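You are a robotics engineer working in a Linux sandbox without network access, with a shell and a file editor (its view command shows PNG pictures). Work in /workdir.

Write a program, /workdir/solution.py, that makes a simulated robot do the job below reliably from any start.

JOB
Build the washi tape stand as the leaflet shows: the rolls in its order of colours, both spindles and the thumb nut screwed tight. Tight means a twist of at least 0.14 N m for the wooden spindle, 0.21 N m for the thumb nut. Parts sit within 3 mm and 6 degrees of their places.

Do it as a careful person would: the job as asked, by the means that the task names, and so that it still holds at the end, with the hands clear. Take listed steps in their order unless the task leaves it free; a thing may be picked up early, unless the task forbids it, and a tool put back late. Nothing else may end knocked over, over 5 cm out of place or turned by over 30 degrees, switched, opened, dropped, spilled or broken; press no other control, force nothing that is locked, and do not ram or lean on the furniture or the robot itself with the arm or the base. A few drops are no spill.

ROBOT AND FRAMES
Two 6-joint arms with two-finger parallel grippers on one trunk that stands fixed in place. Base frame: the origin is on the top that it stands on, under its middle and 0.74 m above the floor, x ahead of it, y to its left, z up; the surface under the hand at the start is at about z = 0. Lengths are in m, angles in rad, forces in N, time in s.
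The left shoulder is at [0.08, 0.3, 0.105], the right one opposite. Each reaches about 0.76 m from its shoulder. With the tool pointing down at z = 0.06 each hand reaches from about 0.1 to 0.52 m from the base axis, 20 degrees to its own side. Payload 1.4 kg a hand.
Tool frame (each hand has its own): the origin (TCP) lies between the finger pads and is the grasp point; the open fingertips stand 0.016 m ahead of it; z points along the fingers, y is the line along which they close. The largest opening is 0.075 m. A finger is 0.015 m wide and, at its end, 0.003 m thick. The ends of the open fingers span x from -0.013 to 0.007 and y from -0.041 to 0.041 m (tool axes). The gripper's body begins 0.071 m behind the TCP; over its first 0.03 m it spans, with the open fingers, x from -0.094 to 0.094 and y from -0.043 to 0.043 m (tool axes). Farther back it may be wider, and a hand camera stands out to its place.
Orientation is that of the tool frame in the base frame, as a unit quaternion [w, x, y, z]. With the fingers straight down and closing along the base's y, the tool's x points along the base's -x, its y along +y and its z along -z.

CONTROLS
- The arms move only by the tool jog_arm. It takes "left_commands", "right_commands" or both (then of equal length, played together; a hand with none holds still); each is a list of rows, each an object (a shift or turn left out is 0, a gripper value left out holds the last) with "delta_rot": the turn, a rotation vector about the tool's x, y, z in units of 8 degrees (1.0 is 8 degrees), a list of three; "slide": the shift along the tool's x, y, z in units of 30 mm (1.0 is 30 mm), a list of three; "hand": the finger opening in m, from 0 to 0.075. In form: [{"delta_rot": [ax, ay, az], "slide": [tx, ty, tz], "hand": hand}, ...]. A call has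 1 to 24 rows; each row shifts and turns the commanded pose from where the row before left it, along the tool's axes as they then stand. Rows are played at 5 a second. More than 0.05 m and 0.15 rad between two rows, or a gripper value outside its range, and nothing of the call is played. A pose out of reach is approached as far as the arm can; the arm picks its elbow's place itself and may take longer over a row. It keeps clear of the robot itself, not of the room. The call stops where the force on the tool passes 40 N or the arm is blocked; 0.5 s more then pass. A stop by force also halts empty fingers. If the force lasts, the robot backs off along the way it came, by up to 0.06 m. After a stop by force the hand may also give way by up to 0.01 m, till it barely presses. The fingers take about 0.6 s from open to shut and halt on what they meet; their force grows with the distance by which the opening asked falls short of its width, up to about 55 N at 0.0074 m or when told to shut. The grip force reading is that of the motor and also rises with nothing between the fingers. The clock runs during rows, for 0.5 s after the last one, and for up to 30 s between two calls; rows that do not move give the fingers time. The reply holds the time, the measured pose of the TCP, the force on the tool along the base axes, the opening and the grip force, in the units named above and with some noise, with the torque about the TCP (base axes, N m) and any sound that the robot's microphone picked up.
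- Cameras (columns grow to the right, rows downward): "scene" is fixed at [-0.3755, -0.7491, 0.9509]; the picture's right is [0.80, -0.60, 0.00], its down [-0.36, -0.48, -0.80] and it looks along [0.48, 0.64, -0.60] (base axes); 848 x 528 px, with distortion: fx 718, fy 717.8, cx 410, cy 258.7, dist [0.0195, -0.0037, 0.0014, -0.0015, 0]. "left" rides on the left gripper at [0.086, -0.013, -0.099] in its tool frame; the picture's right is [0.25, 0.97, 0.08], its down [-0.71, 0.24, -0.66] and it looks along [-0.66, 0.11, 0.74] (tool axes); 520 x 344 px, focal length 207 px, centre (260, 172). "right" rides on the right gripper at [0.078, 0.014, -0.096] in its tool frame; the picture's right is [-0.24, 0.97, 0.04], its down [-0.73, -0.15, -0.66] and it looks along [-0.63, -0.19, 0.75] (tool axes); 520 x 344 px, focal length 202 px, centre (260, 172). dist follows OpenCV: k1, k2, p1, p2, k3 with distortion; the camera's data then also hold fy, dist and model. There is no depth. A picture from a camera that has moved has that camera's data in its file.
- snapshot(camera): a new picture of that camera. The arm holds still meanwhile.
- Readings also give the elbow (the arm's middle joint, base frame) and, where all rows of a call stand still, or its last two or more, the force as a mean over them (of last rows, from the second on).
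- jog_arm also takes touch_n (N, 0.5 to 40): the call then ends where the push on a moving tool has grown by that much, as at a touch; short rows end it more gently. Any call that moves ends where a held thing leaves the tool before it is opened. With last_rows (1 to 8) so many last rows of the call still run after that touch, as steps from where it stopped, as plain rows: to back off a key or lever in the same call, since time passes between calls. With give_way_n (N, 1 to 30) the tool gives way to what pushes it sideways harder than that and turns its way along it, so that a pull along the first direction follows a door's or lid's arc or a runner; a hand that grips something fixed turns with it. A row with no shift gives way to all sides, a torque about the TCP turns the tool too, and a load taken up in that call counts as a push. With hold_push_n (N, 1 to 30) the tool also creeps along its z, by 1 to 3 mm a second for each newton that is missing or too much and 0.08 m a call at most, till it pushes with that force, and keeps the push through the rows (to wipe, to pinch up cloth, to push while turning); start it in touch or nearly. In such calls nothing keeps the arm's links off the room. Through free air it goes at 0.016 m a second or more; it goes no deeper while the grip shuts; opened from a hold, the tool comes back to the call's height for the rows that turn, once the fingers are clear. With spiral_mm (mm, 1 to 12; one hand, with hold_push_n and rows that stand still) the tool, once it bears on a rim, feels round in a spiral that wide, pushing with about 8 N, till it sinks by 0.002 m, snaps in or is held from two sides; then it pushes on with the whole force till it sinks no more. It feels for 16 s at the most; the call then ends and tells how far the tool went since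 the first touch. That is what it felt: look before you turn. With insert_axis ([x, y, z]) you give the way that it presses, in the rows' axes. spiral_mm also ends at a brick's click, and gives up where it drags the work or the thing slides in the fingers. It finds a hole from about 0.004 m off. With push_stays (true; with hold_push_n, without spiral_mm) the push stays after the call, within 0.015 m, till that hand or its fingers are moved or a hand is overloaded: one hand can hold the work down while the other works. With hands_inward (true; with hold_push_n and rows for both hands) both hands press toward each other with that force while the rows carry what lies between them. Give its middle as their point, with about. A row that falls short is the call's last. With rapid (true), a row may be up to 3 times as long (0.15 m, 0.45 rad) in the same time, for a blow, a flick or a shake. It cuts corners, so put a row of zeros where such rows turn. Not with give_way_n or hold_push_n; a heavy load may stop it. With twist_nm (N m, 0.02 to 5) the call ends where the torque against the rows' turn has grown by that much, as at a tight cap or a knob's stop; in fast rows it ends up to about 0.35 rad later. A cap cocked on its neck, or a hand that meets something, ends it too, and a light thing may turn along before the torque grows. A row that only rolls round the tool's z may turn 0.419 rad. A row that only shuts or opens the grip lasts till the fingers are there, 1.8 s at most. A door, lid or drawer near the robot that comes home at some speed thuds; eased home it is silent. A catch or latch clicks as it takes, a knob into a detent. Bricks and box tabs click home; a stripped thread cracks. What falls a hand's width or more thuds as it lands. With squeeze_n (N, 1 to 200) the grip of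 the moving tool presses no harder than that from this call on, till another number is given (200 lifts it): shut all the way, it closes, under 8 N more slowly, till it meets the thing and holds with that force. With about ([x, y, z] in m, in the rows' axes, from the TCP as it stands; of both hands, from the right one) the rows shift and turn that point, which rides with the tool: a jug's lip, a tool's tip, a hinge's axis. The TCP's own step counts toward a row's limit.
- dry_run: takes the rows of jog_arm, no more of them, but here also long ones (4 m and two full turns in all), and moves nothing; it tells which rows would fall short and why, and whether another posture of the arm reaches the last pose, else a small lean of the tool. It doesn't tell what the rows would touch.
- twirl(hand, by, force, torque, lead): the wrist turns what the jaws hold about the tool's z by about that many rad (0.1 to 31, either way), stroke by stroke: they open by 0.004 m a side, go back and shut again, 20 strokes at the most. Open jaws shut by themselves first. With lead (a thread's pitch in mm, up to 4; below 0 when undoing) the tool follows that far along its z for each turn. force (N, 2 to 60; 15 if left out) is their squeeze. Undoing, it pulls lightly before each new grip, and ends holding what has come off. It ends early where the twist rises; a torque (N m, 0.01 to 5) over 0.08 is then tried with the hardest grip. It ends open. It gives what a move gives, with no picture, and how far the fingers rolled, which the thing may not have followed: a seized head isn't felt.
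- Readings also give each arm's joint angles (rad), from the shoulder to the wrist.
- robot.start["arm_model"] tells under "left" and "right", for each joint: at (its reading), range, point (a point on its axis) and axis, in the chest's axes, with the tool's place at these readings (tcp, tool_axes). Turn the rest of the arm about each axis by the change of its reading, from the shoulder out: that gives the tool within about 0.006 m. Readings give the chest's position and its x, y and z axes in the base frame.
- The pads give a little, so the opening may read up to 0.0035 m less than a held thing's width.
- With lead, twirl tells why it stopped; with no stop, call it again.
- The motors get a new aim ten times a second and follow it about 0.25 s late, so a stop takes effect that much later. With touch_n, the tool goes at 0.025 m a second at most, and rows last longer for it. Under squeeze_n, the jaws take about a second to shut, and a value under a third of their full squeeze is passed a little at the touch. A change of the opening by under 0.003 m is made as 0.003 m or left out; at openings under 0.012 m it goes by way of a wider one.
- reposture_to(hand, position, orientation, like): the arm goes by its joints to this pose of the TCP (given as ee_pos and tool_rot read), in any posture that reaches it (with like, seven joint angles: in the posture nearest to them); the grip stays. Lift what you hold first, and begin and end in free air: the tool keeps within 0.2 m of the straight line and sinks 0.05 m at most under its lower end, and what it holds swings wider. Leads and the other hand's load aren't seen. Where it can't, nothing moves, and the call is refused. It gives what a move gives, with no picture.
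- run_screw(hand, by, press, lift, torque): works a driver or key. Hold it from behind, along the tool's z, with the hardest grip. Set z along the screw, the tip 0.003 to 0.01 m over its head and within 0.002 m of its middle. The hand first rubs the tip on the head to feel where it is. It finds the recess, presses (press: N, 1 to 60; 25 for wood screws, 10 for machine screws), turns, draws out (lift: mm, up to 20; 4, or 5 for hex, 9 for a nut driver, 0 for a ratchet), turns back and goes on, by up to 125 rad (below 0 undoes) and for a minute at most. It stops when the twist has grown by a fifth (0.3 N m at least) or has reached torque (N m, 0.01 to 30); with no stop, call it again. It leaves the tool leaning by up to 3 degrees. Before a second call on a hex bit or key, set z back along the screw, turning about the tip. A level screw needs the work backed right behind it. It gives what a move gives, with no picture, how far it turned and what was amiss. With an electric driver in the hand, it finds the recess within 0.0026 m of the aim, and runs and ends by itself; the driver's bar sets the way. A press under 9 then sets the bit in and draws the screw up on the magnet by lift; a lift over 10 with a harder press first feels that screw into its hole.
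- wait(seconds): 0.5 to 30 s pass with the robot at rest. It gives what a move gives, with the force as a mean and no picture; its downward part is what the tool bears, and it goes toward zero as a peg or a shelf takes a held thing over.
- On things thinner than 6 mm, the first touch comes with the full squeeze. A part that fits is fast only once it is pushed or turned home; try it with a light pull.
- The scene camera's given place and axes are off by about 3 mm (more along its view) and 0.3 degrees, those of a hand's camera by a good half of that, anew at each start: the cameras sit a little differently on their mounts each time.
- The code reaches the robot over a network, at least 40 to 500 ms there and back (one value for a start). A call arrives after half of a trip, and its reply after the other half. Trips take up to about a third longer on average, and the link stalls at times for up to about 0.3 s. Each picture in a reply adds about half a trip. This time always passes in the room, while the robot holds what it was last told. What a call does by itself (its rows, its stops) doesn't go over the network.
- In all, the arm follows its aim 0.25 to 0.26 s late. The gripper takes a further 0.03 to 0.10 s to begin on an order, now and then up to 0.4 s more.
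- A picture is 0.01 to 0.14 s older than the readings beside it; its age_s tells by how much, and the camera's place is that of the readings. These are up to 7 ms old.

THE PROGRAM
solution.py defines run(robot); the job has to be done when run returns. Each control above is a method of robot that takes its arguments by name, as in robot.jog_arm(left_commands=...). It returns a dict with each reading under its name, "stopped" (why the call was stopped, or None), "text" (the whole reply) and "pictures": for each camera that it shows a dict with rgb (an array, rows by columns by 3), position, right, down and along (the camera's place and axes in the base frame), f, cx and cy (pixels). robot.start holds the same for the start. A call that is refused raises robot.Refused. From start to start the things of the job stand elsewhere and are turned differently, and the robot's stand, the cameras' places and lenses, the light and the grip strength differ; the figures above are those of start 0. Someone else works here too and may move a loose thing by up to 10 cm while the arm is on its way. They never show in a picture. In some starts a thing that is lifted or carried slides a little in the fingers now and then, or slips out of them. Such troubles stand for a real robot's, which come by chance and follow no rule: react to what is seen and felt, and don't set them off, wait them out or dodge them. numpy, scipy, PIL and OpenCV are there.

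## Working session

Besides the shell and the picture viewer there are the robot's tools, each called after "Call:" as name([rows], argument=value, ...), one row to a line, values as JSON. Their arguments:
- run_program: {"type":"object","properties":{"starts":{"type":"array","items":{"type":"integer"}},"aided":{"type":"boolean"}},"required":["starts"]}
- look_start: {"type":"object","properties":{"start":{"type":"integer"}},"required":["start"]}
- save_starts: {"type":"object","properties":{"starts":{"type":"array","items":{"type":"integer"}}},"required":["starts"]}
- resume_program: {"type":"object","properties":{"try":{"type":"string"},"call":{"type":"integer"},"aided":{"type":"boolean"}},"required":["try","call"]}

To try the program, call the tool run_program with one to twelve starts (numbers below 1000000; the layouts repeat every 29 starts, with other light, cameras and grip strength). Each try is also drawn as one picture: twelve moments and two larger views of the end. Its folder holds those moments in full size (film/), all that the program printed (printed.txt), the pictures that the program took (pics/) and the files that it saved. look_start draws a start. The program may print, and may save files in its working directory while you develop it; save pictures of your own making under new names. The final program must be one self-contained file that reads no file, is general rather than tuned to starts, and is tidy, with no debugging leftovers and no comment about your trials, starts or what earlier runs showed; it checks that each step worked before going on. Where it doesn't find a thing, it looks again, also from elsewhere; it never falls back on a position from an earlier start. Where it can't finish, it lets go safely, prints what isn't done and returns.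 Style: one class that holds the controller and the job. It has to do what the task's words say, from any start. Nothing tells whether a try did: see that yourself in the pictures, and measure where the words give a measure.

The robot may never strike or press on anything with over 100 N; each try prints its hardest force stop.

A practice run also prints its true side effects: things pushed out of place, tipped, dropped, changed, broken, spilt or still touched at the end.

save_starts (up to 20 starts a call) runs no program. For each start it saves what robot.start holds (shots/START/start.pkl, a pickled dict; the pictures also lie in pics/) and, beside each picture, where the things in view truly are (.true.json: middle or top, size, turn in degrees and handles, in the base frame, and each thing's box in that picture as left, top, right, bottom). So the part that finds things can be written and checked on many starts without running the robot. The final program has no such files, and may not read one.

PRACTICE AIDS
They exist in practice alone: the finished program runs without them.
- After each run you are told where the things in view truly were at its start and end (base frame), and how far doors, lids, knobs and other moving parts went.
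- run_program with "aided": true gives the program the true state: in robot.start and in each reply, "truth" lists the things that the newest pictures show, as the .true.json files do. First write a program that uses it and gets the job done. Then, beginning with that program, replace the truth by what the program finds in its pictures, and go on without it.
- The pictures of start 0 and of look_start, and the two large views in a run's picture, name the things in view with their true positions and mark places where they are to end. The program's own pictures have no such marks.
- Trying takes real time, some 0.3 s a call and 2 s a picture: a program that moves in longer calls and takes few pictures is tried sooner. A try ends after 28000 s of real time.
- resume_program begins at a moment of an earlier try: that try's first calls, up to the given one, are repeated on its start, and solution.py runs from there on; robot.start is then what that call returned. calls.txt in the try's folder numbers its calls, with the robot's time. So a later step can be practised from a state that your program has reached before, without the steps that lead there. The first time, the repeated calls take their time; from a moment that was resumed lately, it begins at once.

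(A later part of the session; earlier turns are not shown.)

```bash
    """The robot's controller, its picture of the table, and the job."""

    def __init__(self, robot):
        self.robot = robot
        self.arms = {name: self._make_arm(name, k) for k, name in enumerate(("left", "right"))}
        self.left, self.right = self.arms.values()
        self.scene_slot = slice(2 * len(ARM_SPREAD), 2 * len(ARM_SPREAD) + 6)
        self.parts = []
        self.base = self._make_part("base", "base", None)
        self.rolls = {colour: self._make_part(f"{colour} roll", "roll", colour)
                      for layer in ROLL_LAYERS for colour in layer}
        self.bar = self._make_part("keeper bar", "bar", "wood")
        self.spindles = [self._make_part(f"spindle {k}", "spindle", "wood") for k in (1, 2)]
        self.tube = self._make_part("brass tube", "tube", "brass")
        self.nut = self._make_part("thumb nut", "nut", "brass")
        self.errors = np.zeros(self.scene_slot.stop)
        self.covariance = np.zeros((self.parts[-1].slot.stop,) * 2)
        self._doubt_calibration()
        self.table_colour = {}
        self._read(robot.start)

    def _make_arm(self, name, index):
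        """An arm's geometry, taken from the robot's model, and its changing state."""
        model = self.robot.start["arm_model"][name]
        joints = [0, 1, 3, 4, 5, 6]
        chest = np.array(self.robot.start["chest position"])
        q, points = np.array(model["at"])[joints], np.array(model["point"])[joints] + chest
        side = 1 if name == "left" else -1
        links = np.diff(points, axis=0) @ about("z", -side * q[0])
        pitch = q[1] + q[2] + q[3]
        arm = Record(name=name, side=side, limits=np.array(model["range"])[joints],
                     origin=np.array([*points[0, :2], points[1, 2]]), shoulder=links[0, 0], upper=length(links[1]),
                     fore=length(links[2]), crook=q[1] + q[2] - np.arctan2(links[2, 0], links[2, 2]),
                     wrist=links[3] @ [np.sin(pitch), 0, np.cos(pitch)], tool=np.zeros(3),
                     slot=slice(index * len(ARM_SPREAD), (index + 1) * len(ARM_SPREAD)),
                     q=q, lag=np.zeros(6), play=0.0, gap=FULL_OPENING, force=np.zeros(3), held=None)
        wrist, axes = self._forward(arm, q)[:2]
        arm.tool = (model["tcp"] + chest - wrist) @ axes
        return arm

    def _make_part(self, name, kind, colour):
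        """A part's pose (p, R) is given in the frame of its carrier: an arm, the base, or None for the table."""
        first = self.scene_slot.stop + 6 * len(self.parts)
        part = Record(name=name, kind=kind, colour=colour, shape=SHAPES[kind], slot=slice(first, first + 6),
                      p=None, R=np.eye(3), carrier=None)
        self.parts.append(part)
        return part

    # ---------------------------------------------------------------- kinematics

    @staticmethod
    def _forward(arm, q):
        """The tool's pose as the robot reads it, and each joint's point and axis, for joint angles q."""
        turret = about("z", -arm.side * q[..., 0])
        points = [arm.origin + 0 * turret[..., 0], arm.origin + arm.shoulder * turret[..., 0]]
        pitch = q[..., 1] + q[..., 2] + q[..., 3]
        for link, angle in ((arm.upper, q[..., 1]), (arm.fore, q[..., 1] + q[..., 2] - arm.crook), (arm.wrist, pitch)):
            points.append(points[-1] + link * (turret @ about("y", angle))[..., 2])
        pitched = turret @ about("y", pitch - np.pi)
        leaned = pitched @ about("x", arm.side * (q[..., 4] - np.pi / 2))
        R = leaned @ about("z", arm.side * q[..., 5]) @ TOOL_DOWN
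        axes = [-arm.side * turret[..., 2], *[turret[..., 1]] * 3, arm.side * pitched[..., 0], arm.side * leaned[..., 2]]
        return points[-1] + R @ arm.tool, R, np.stack(points + points[-1:], -2), np.stack(axes, -2)

    @staticmethod
    def _inverse(arm, p, R):
        """The joint angles for a tool pose as the robot reads it. Out of reach, the elbow is beyond its range."""
        wrist = p - R @ arm.tool - arm.origin
        azimuth = heading(wrist)
        local = about("z", -azimuth) @ R @ TOOL_DOWN
        pitch = np.pi + np.arctan2(local[..., 0, 2], local[..., 2, 2])
        lean = np.arcsin(np.clip(-local[..., 1, 2], -1, 1))
        roll = np.arctan2(local[..., 1, 0], local[..., 1, 1])
        out = length(wrist[..., :2]) - arm.shoulder - arm.wrist * np.sin(pitch)
        up = wrist[..., 2] - arm.wrist * np.cos(pitch)
        bend = np.arccos(np.clip((out ** 2 + up ** 2 - arm.upper ** 2 - arm.fore ** 2) / (2 * arm.upper * arm.fore),
                                 -1, 1))
        shoulder = np.arctan2(out, up) - np.arctan2(arm.fore * np.sin(bend), arm.upper + arm.fore * np.cos(bend))
        elbow = np.where(bend > 0.05, bend + arm.crook, -1.0)
        return np.stack([-arm.side * azimuth, shoulder, elbow, pitch - shoulder - elbow,
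                         np.pi / 2 + arm.side * lean, arm.side * roll], -1)

    @staticmethod
    def _leeway(arm, q):
        """How far joint angles are from the nearest end of a range; negative beyond it."""
        return np.minimum(q - arm.limits[:, 0], arm.limits[:, 1] - q).min(-1)

    def _gravity_load(self, arm, q):
        """Roughly the torque with which the arm's own weight bends each joint."""
        p, R, points, axes = self._forward(arm, q)
        links = (points[..., 1:4, :] + points[..., 2:5, :]) / 2
        centres = np.concatenate([links, points[..., 5:, :], (p + R @ [-0.045, 0, -0.09])[..., None, :]], -2)
        weights = 9.81 * np.triu(np.tile([1.5, 1.0, 0.5, 0.4, 0.7], (6, 1)), -1)
        levers = weights @ centres - weights.sum(1)[:, None] * points
        return axes[..., 1] * levers[..., 0] - axes[..., 0] * levers[..., 1]

    def _joint_errors(self, arm, q):
        errors = self.errors[arm.slot]
        return errors[OFFSET] + errors[SLACK] + errors[FLEX] * self._gravity_load(arm, q) + np.eye(6)[0] * arm.play

    def _true_arm(self, arm, q):
        """Like _forward, but where the arm truly is when its joints read q."""
        p, R, points, axes = self._forward(arm, q + self._joint_errors(arm, q))
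        stand = self.errors[arm.slot][STAND]
        turn = spin(stand[3:])
        shift = arm.origin + stand[:3] - turn @ arm.origin
        return p @ turn.T + shift, turn @ R, points @ turn.T + shift, axes @ turn.T

    def _tool(self, arm):
        return self._true_arm(arm, arm.q)[:2]

    def _joints_for(self, arm, p, R):
        """What the joints have to read for the tool to be truly at a pose."""
        stand = self.errors[arm.slot][STAND]
        turn = spin(stand[3:])
        q = self._inverse(arm, (p - arm.origin - stand[:3]) @ turn + arm.origin, turn.T @ R)
        return q - self._joint_errors(arm, q - self._joint_errors(arm, q))

    # ---------------------------------------------------------------- the filter

    def _doubt_calibration(self):
        spread = np.concatenate([ARM_SPREAD, ARM_SPREAD, SCENE_SPREAD])
        self._set_doubt(slice(0, len(spread)), np.diag(spread ** 2))

    def _set_doubt(self, slot, covariance):
        self.covariance[slot] = 0
        self.covariance[:, slot] = 0
        self.covariance[slot, slot] = covariance

    def _add_doubt(self, part, spread):
        self.covariance[part.slot, part.slot] += np.diag(np.square(spread))

    def _is_arm(self, carrier):
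        return carrier is self.left or carrier is self.right

    def _frame(self, carrier):
        """The pose of an arm's tool, of a part, or of the table (None)."""
        if carrier is None:
            return np.zeros(3), np.eye(3)
        if self._is_arm(carrier):
            return self._tool(carrier)
        p, R = self._frame(carrier.carrier)
        return p + R @ carrier.p, R @ carrier.R

    def _frame_motion(self, carrier, point):
        """How a point that is fixed in a carrier's frame shifts and turns with the filter's state."""
        if carrier is None:
            return np.zeros((6, len(self.covariance)))
        if not self._is_arm(carrier):
            motion = self._frame_motion(carrier.carrier, point)
            motion[:, carrier.slot] = twists(self._frame(carrier)[0], self._frame(carrier.carrier)[1], point)
            return motion
        points, axes = self._true_arm(carrier, carrier.q)[2:]
        joints = np.vstack([np.cross(axes, point - points).T, axes.T])
        motion = self._frame_motion(None, point)
        own = motion[:, carrier.slot]
        own[:, OFFSET] = own[:, SLACK] = joints
        own[:, FLEX] = joints * self._gravity_load(carrier, carrier.q)
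        own[:, STAND] = twists(carrier.origin, np.eye(3), point)
        return motion

    def _relative_motion(self, view, part, point):
        """How a point of a part (or of the table) moves against a view's camera with the filter's state."""
        motion = self._frame_motion(part, point) - self._frame_motion(view.arm, point)
        own = motion[:, view.arm.slot][:, MOUNT] if view.arm else motion[:, self.scene_slot]
        own -= twists(view.p, view.R, point)
        return motion

    def _place_camera(self, view):
        error = self.errors[view.arm.slot][MOUNT] if view.arm else self.errors[self.scene_slot]
        p, R = self._frame(view.arm)
        view.p = p + R @ (view.mount_p + view.mount_R @ error[:3])
        view.R = R @ view.mount_R @ spin(error[3:])

    def _learn(self, motion, information, pull):
        """The Kalman update for a measurement of `motion @ state`, given in information form."""
        cross = self.covariance @ motion.T
        gain = cross @ np.linalg.inv(np.eye(len(motion)) + information @ motion @ cross)
        change = gain @ pull
        self.covariance -= gain @ information @ cross.T
        self.covariance = (self.covariance + self.covariance.T) / 2
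        self.errors += change[:len(self.errors)]
        for part in self._known_parts():
            part.p = part.p + change[part.slot][:3]
            part.R = spin(change[part.slot][3:]) @ part.R

    def _loosen(self, arm, travel):
        """The slack in the joints is forgotten as the arm moves on."""
        slot = slice(arm.slot.start + SLACK.start, arm.slot.stop)
        kept = np.exp(-travel / 0.05)
        self.errors[slot] *= kept
        self.covariance[slot] *= kept
        self.covariance[:, slot] *= kept
        self.covariance[slot, slot] += np.diag((1 - kept ** 2) * ARM_SPREAD[SLACK] ** 2)

    def _known_parts(self):
        return [part for part in self.parts if part.p is not None]

    def _hand_over(self, part, carrier):
        """Let a part ride with another carrier from now on, at the place where it is."""
        p, R = self._frame(part)
        origin, axes = self._frame(carrier)
        change = np.eye(len(self.covariance))
        change[part.slot] = twists(p, axes, p).T @ (self._frame_motion(part, p) - self._frame_motion(carrier, p))
        self.covariance = change @ self.covariance @ change.T
        part.p, part.R, part.carrier = (p - origin) @ axes, axes.T @ R, carrier

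    @staticmethod
    def _resting_doubt(kind, R, shift, turn):
        """The covariance of a part that rests on the table; a round part's turn about its own axis is left out."""
        round_upright = kind not in ("base", "bar") and abs(R[2, 2]) > 0.7
        return np.diag(np.square([shift, shift, 0.0002, 0.002, 0.002, 0.002 if round_upright else turn]))

    def _rest(self, part, p, R, shift=0.02, turn=0.1):
        """Take a part to rest on the table near a pose."""
        part.p, part.R, part.carrier = p, R, None
        self._set_doubt(part.slot, self._resting_doubt(part.kind, R, shift, turn))

    # ---------------------------------------------------------------- the controls

    def _read(self, reply):
        for name, arm in self.arms.items():
            w, x, y, z = reply[f"{name}_tool_rot"]
            q = self._inverse(arm, np.array(reply[f"{name}_ee_pos"]), Rotation.from_quat([x, y, z, w]).as_matrix())
            self._loosen(arm, np.abs(q - arm.q).max())
            arm.play = np.clip(arm.play + arm.q[0] - q[0], -SHOULDER_PLAY, SHOULDER_PLAY)
            arm.q, arm.gap = q, reply[f"{name}_finger_gap"]
            arm.force = np.array(reply.get(f"{name}_mean force", reply[f"{name}_wrist_force"]))
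        return reply

    def _jog(self, arm, rows, **options):
        """Play rows on one arm; tells why it was stopped, or None."""
        for first in range(0, len(rows), 24):
            reply = self._read(self.robot.jog_arm(**{f"{arm.name}_commands": rows[first:first + 24]}, **options))
            if reply["stopped"]:
                return reply["stopped"]
        return None

    def _follow(self, arm, path, opening=None, pace=0.045, **options):
        """Go through joint angles, aiming beyond each by as much as the joints' friction will hold them back."""
        start, last, lag = arm.q, arm.q, arm.lag
        aims = [start + lag]
        for q in path:
            lag = np.where(np.abs(q - last) > 0.0005, np.sign(q - last) * np.maximum(JOINT_LAG, np.sign(q - last) * lag),
                           lag)
            p, R = self._forward(arm, np.linspace(aims[-1], q + lag, 9))[:2]
            turn = length(rotation_vector(R[1:] @ R[:-1].transpose(0, 2, 1))).max()
            count = int(8 * max(length(np.diff(p, axis=0)).max() / pace, turn / 0.14)) + 1
            aims.extend(np.linspace(aims[-1], q + lag, count + 1)[1:])
            last = q
        p, R = self._forward(arm, np.array(aims))[:2]
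        rows = [{"slide": ((p[k + 1] - p[k]) @ R[k] / 0.03).tolist(),
                 "delta_rot": (rotation_vector(R[k].T @ R[k + 1]) / np.radians(8)).tolist()}
                for k in range(len(aims) - 1)]
        if opening is not None:
            rows[0]["hand"] = float(opening)
        stopped = self._jog(arm, rows, **options)
        stuck = (np.abs(arm.q - start) < 0.001) & (len(rows) <= 2)
        arm.lag = np.where(stuck, np.clip(aims[-1] - arm.q, -2.5 * JOINT_LAG, 2.5 * JOINT_LAG), lag)
        if stopped:
            arm.lag = np.zeros(6)
        return stopped

E
cat > src/c_see.py <<'E'
    # ---------------------------------------------------------------- seeing

    def _make_view(self, camera, picture):
        """A picture with its camera, in colours that make the table a neutral grey of brightness 1."""
        arm = self.arms.get(camera)
        p, R = self._forward(arm, arm.q)[:2] if arm else self._frame(None)
        axes = Rotation.from_matrix(np.c_[picture["right"], picture["down"], picture["along"]]).as_matrix()
        view = Record(arm=arm, mount_p=(picture["position"] - p) @ R, mount_R=R.T @ axes, dist=picture.get("dist"),
                      focal=np.array([picture["f"], picture.get("fy", picture["f"])]),
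                      centre=np.array([picture["cx"], picture["cy"]]) - 0.5, figures={}, seen={},
                      postures=[(each.q, each.play, each.gap) for each in self.arms.values()],
                      image=cv2.GaussianBlur(picture["rgb"].astype(np.float32), (0, 0), 0.6))
        self._place_camera(view)
        pixels = np.mgrid[0:view.image.shape[1]:6, 0:view.image.shape[0]:6].reshape(2, -1).T
        spots = cast(view, pixels, 0)
        on_table = (np.abs(spots[:, :2] - [0.22, 0.05]) < [0.22, 0.33]).all(1)
        on_table[on_table] = ~self._behind_gripper(view, spots[on_table])
        if on_table.sum() > 400 or camera not in self.table_colour:
            colours = view.image[pixels[:, 1], pixels[:, 0]][on_table if on_table.sum() > 50 else slice(None)]
            self.table_colour[camera] = np.median(colours[colours.sum(1) >= np.percentile(colours.sum(1), 40)], 0)
        view.image /= self.table_colour[camera]
        view.tints = chroma(view.image)
        return view

    def _snapshot(self, camera):
        return self._make_view(camera, self.robot.snapshot(camera=camera)["pictures"][camera])

    @staticmethod
    def _figure(view, colour):
        """The picture as one channel that is high on things of a colour (None: on dark things)."""
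        if colour not in view.figures:
            figure = (view.tints * np.exp(-1j * np.radians(HUES[colour]))).real if colour else -view.image.mean(2)
            view.figures[colour] = np.ascontiguousarray(figure, np.float32)
        return view.figures[colour]

    @staticmethod
    def _behind_gripper(view, points):
        if view.arm is None:
            return np.zeros(len(points), bool)
        rays = (points - view.p) @ view.R @ view.mount_R.T
        steps = np.arange(0.06, 0.2, 0.003)
        way = view.mount_p + unit(rays)[:, None] * steps[:, None]
        return (inside_gripper(way, view.arm.gap, 0.002) & (steps < length(rays)[:, None])).any(1)

    def _outline(self, view, part, p, R):
        """The edge samples that a view would show of a part at a pose, and which share of the outline they are."""
        edges = part.shape.edges
        facing = np.einsum("nij,nj->ni", edges[:, 2:4], (view.p - p) @ R - edges[:, 0]) > 0
        silhouette = facing[:, 0] != facing[:, 1]
        shown = silhouette | (facing[:, 0] & edges[:, 4].any(1))
        edges, silhouette = edges[shown] @ R.T, silhouette[shown]
        points = edges[:, 0] + p
        pixels = project(view, points)
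        stretch = project(view, points + edges[:, 1]) - pixels
        outward = np.where(silhouette[:, None], edges[:, 2] + edges[:, 3], edges[:, 4])
        normals = unit(stretch[:, ::-1] * [1, -1])
        normals *= np.sign(np.sum(normals * (project(view, points + 1e-4 * outward) - pixels), 1))[:, None]
        weights = np.minimum(length(stretch) / 2.5, 1)
        free = in_frame(view, pixels) & ((points - view.p) @ view.R[:, 2] > 0.03)
        free[free] = ~self._behind_gripper(view, points[free])
        steps = np.r_[0.0015:0.02:0.0015, 0.02:0.16:0.004]
        margins = np.minimum(0.1 * steps - 0.0006, 0.001)
        rays = unit(view.p - points)
        for other in self._known_parts() + [part] * (part.p is None):
            origin, axes = (p, R) if other is part else self._frame(other)
            near = free & (length(np.cross(origin + axes @ other.shape.middle - points, rays)) < other.shape.size + 0.002)
            if near.any():
                way = (points[near, None] + rays[near, None] * steps[:, None] - origin) @ axes
                free[near] = (distance_to(other.shape.solids, way) > (-0.0004 if other is part else margins)).all(1)
        return Record(points=points[free], pixels=pixels[free], normals=normals[free], weights=weights[free],
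                      silhouette=silhouette[free], share=weights[free].sum() / (weights.sum() + 1e-9))

    @staticmethod
    def _best_shift(figure, outline, covariance):
        """The shift in the picture, within its covariance, that puts most of an outline on edges."""
        reach = int(min(3 * np.sqrt(np.linalg.eigvalsh(covariance)[1]), 45))
        if reach < 2:
            return np.zeros(2)
        shifts = np.mgrid[-reach:reach + 1, -reach:reach + 1].reshape(2, -1).T
        oddness = np.sum(shifts @ np.linalg.inv(covariance + np.eye(2)) * shifts, 1)
        shifts, oddness = shifts[oddness < 10], oddness[oddness < 10]
        every = len(outline.pixels) // 70 + 1
        pixels, normals = outline.pixels[::every] + shifts[:, None], outline.normals[::every]
        drops = sample(figure, pixels - normals) - sample(figure, pixels + normals)
        merit = np.tanh(np.maximum(drops, 0) / 0.15) @ outline.weights[::every] / outline.weights[::every].sum()
        return shifts[np.argmax(merit - 0.01 * oddness)]

    @staticmethod
    def _find_edges(figure, outline, reach):
        """For each sample of an outline, how far along its normal the figure drops most, and by how much."""
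        offsets = np.arange(-reach - 1.25, reach + 1.3, 0.5)
        profile = sample(figure, outline.pixels[:, None] + outline.normals[:, None] * offsets[:, None])
        drops, offsets = profile[:, :-3] - profile[:, 3:], offsets[:-3] + 0.75
        peaks = (drops[:, 1:-1] >= drops[:, :-2]) & (drops[:, 1:-1] > drops[:, 2:])
        merit = peaks * drops[:, 1:-1] * np.exp(-0.7 * (offsets[1:-1] / reach) ** 2)
        best, rows = merit.argmax(1) + 1, np.arange(len(drops))
        before, top, after = drops[rows, best - 1], drops[rows, best], drops[rows, best + 1]
        between = np.clip(0.25 * (after - before) / np.maximum(2 * top - before - after, 1e-6), -0.25, 0.25)
        return offsets[best] + between, np.where(merit.max(1) > 0, top, 0)

    def _fit(self, view, part, p, R, doubt):
        """Fit a part's outline to a view, from a pose that is known with the covariance `doubt`.

        Gives None if too little of the part is in sight. Else it gives the fitted pose, the share of the outline that
        lies on edges of the part's colour (score), and the measurement in information form.
        """
        figure = self._figure(view, part.colour)
        outline = self._outline(view, part, p, R)
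        if outline.share < 0.25 or outline.weights.sum() < 10:
            return None
        centre = pixel_motion(view, outline.points.mean(0, keepdims=True), p)[0]
        spread = centre @ doubt @ centre.T
        change = doubt @ centre.T @ np.linalg.solve(spread + 0.1 * np.eye(2), self._best_shift(figure, outline, spread))
        for reach in (3.0, 2.0, 1.5):
            outline = self._outline(view, part, p + change[:3], spin(change[3:]) @ R)
            if outline.weights.sum() < 8:
                return None
            offsets, drops = self._find_edges(figure, outline, reach)
            found = drops > max(0.035, 0.25 * np.median(drops))
            slopes = np.einsum("ni,nij->nj", outline.normals, pixel_motion(view, outline.points, p + change[:3]))
            targets = offsets + slopes @ change
            # Three more unknowns take up what all edges may have in common: a small shift, and a swelling.
            slopes = np.c_[slopes, 0.15 * outline.normals, np.full(len(slopes), 0.25)]
            misfit = offsets
            for _ in range(3):
                weights = outline.weights * found / (1 + (misfit / (0.3 * reach)) ** 2) / 0.35 ** 2
                full, pulls = slopes.T * weights @ slopes, slopes.T @ (weights * targets)
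                common = np.linalg.inv(full[6:, 6:] + np.eye(3))
                information = full[:6, :6] - full[:6, 6:] @ common @ full[6:, :6]
                pull = pulls[:6] - full[:6, 6:] @ common @ pulls[6:]
                change = doubt @ np.linalg.solve(np.eye(6) + information @ doubt, pull)
                shared = common @ (pulls[6:] - full[6:, :6] @ change)
                misfit = targets - slopes @ np.r_[change, np.clip(shared, -2.5, 2.5)]
        good = found & (np.abs(misfit) < 0.8)
        score = outline.weights @ good / outline.weights.sum()
        if not good.any() or not self._has_colour(view, part, (outline.pixels - 1.5 * outline.normals)[good]):
            score = 0.0
        return Record(p=p + change[:3], R=spin(change[3:]) @ R, score=score, share=outline.share,
                      support=outline.weights @ good, information=information, pull=pull)

    @staticmethod
    def _has_colour(view, part, pixels):
        colours = sample(view.image, pixels[None])[0]
        tints = chroma(colours)
        saturation = np.median(np.abs(tints) / (colours.max(1) + 0.05))
        if part.colour is None:
            return saturation < 0.2
        low, high = {"wood": (0.12, 0.55), "brass": (0.2, 1.0)}.get(part.colour, (0.1, 1.0))
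        tolerance = 22 if part.colour in ("green", "teal", "blue", "purple", "brass") else 14
        return hue_error(tints.mean(), part.colour) < tolerance and low < saturation < high

    def _track(self, view, part):
        """Look for a part where it should be, and learn from it. Tells True, False, or None if it is out of sight."""
        p, R = self._frame(part)
        motion = self._relative_motion(view, part, p)
        fit = self._fit(view, part, p, R, motion @ self.covariance @ motion.T)
        view.seen[part.name] = None if fit is None else bool(fit.score > 0.6)
        if view.seen[part.name]:
            self._learn(motion, fit.information, fit.pull)
            self._place_camera(view)
        return view.seen[part.name]

    def _study(self, view, last=()):
        """Track the known parts in a view: the nearest ones first, and those whose place is in question last."""
        in_sight = []
        for part in self._known_parts():
            p = self._frame(part)[0]
            if in_frame(view, project(view, p), -40) and length(p - view.p) / view.focal[0] < 0.003:
                in_sight.append((any(part is other for other in last), length(p - view.p), len(in_sight), part))
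        for *_, part in sorted(in_sight):
            self._track(view, part)
        return view

E
cat > build.py <<'E'
import glob,sys
src=''.join(open(f).read() for f in sorted(glob.glob('/workdir/src/*.py')))
open('/workdir/core.py','w').write(src)
E
cat > d1.py <<'E'
import sys,pickle,time
from core import *
import core
from mont import mont
np.set_printoptions(precision=2,suppress=True,linewidth=200)
def from_truth(b,T):
    z0=[t for t in T if 'base' in t['name']][0]['foot_top_z'][0];sp=iter(b.spindles)
    for t in T:
        n=t['name'];c=np.array(t['centre']);R=about('z',np.radians(t['yaw']))
        part={'base':b.base,'tube':b.tube,'bar':b.bar,'nut':b.nut}.get(n.split()[-1]) or (b.rolls[n.split()[0]] if 'roll' in n else None)
        if part: b._rest(part,c*[1,1,0],R,0.0005,0.01)
        if 'spindle' in n:
            R=R@about('y',np.pi/2);b._rest(next(sp),np.array([c[0],c[1],0.014])-R[:,2]*0.0365,R,0.001,0.02)
def draw(b,v,sc=2.5):
    im=cv2.resize((np.clip(v.image[...,::-1]*160,0,255)).astype(np.uint8),None,fx=sc,fy=sc,interpolation=cv2.INTER_CUBIC)
    for part in b._known_parts():
        o=b._outline(v,part,*b._frame(part))
        col={True:(0,255,0),False:(0,0,255),None:(255,0,0)}[v.seen.get(part.name)]
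        for q in o.pixels: cv2.circle(im,tuple(((q+0.5)*sc).astype(int)),0 if v.seen.get(part.name) else 1,col)
    return im
def load(run):
    log=pickle.load(open(f'runs/{run}/log.pkl','rb'))
    b=StandBuilder(Record(start=log[0][2]));from_truth(b,log[0][2]['truth'])
    return b,log
def passes(b,log,n=2,out=None):
  for ps in range(n):
    V=[]
    b._doubt_calibration()
    if ps: b.covariance[:66,:66]*=0.1
    for k,(n_,a,r) in enumerate(log):
        if 'time' in r: b._read(r)
        for c,p in r['pictures'].items():
            if c=='right': continue
            v=b._study(b._make_view(c,p));v.k=k;V.append(v)
            if out is not None and ps==n-1: out.append(draw(b,v,1.8))
  return V
if __name__=='__main__':
    b,log=load(sys.argv[1]);ims=[];t=time.time()
    V=passes(b,log,2,ims);print(time.time()-t,len(V))
    print([(v.k,sum(x==True for x in v.seen.values()),[n for n,x in v.seen.items() if x==False]) for v in V])
    print((b.errors[:30]*1e3).reshape(-1,6));print(b.left.tool,b.right.tool,b.left.wrist,b.left.crook)
    cv2.imwrite('tmp/m1.jpg',mont([ims[int(i)] for i in sys.argv[2:]],2))
E
python3 build.py; export OMP_NUM_THREADS=1 OPENBLAS_NUM_THREADS=1; python3 d1.py 006_start33 5 6 9 11
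```

```text
/dev/vda        252G  1.7G   80G   3% /
8.49936580657959 32
[(0, 12, ['purple roll', 'pink roll']), (0, 5, []), (4, 7, []), (8, 6, ['thumb nut', 'purple roll']), (12, 9, ['pink roll']), (16, 8, []), (20, 4, ['thumb nut', 'base', 'purple roll']), (24, 3, ['thumb nut']), (28, 7, ['thumb nut', 'base']), (32, 2, ['thumb nut']), (36, 2, ['thumb nut']), (40, 12, ['thumb nut']), (44, 7, ['thumb nut', 'blue roll']), (48, 4, ['thumb nut']), (52, 3, ['thumb nut']), (56, 3, ['keeper bar']), (60, 6, []), (64, 2, []), (66, 2, []), (68, 2, []), (70, 2, []), (72, 2, []), (74, 2, []), (76, 2, []), (83, 5, ['thumb nut', 'blue roll', 'spindle 2', 'yellow roll', 'base', 'green roll', 'orange roll', 'keeper bar', 'pink roll']), (84, 6, ['thumb nut']), (87, 5, ['thumb nut', 'blue roll', 'spindle 2', 'yellow roll', 'base', 'green roll', 'orange roll', 'keeper bar', 'pink roll']), (88, 12, []), (91, 5, ['thumb nut', 'blue roll', 'spindle 2', 'yellow roll', 'base', 'green roll', 'orange roll', 'keeper bar', 'pink roll']), (92, 6, ['thumb nut', 'purple roll']), (95, 5, ['thumb nut', 'blue roll', 'spindle 2', 'yellow roll', 'base', 'green roll', 'orange roll', 'keeper bar', 'pink roll']), (96, 5, ['thumb nut', 'purple roll'])]
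[[ -3.74   8.7   -5.06  -8.32 -44.51 -33.92]
 [ -1.45   1.8    4.96   0.53 -13.85   9.38]
 [  1.54   0.67  -0.95  -0.87  -2.21  -1.99]
 [  0.     0.7    1.8    9.2   -0.01   0.  ]
 [ -0.57   0.11   0.26   1.34  -0.12   0.3 ]]
[0.04 0.   0.17] [0.04 0.   0.17] 0.07402475668225583 0.24002145411722609
```

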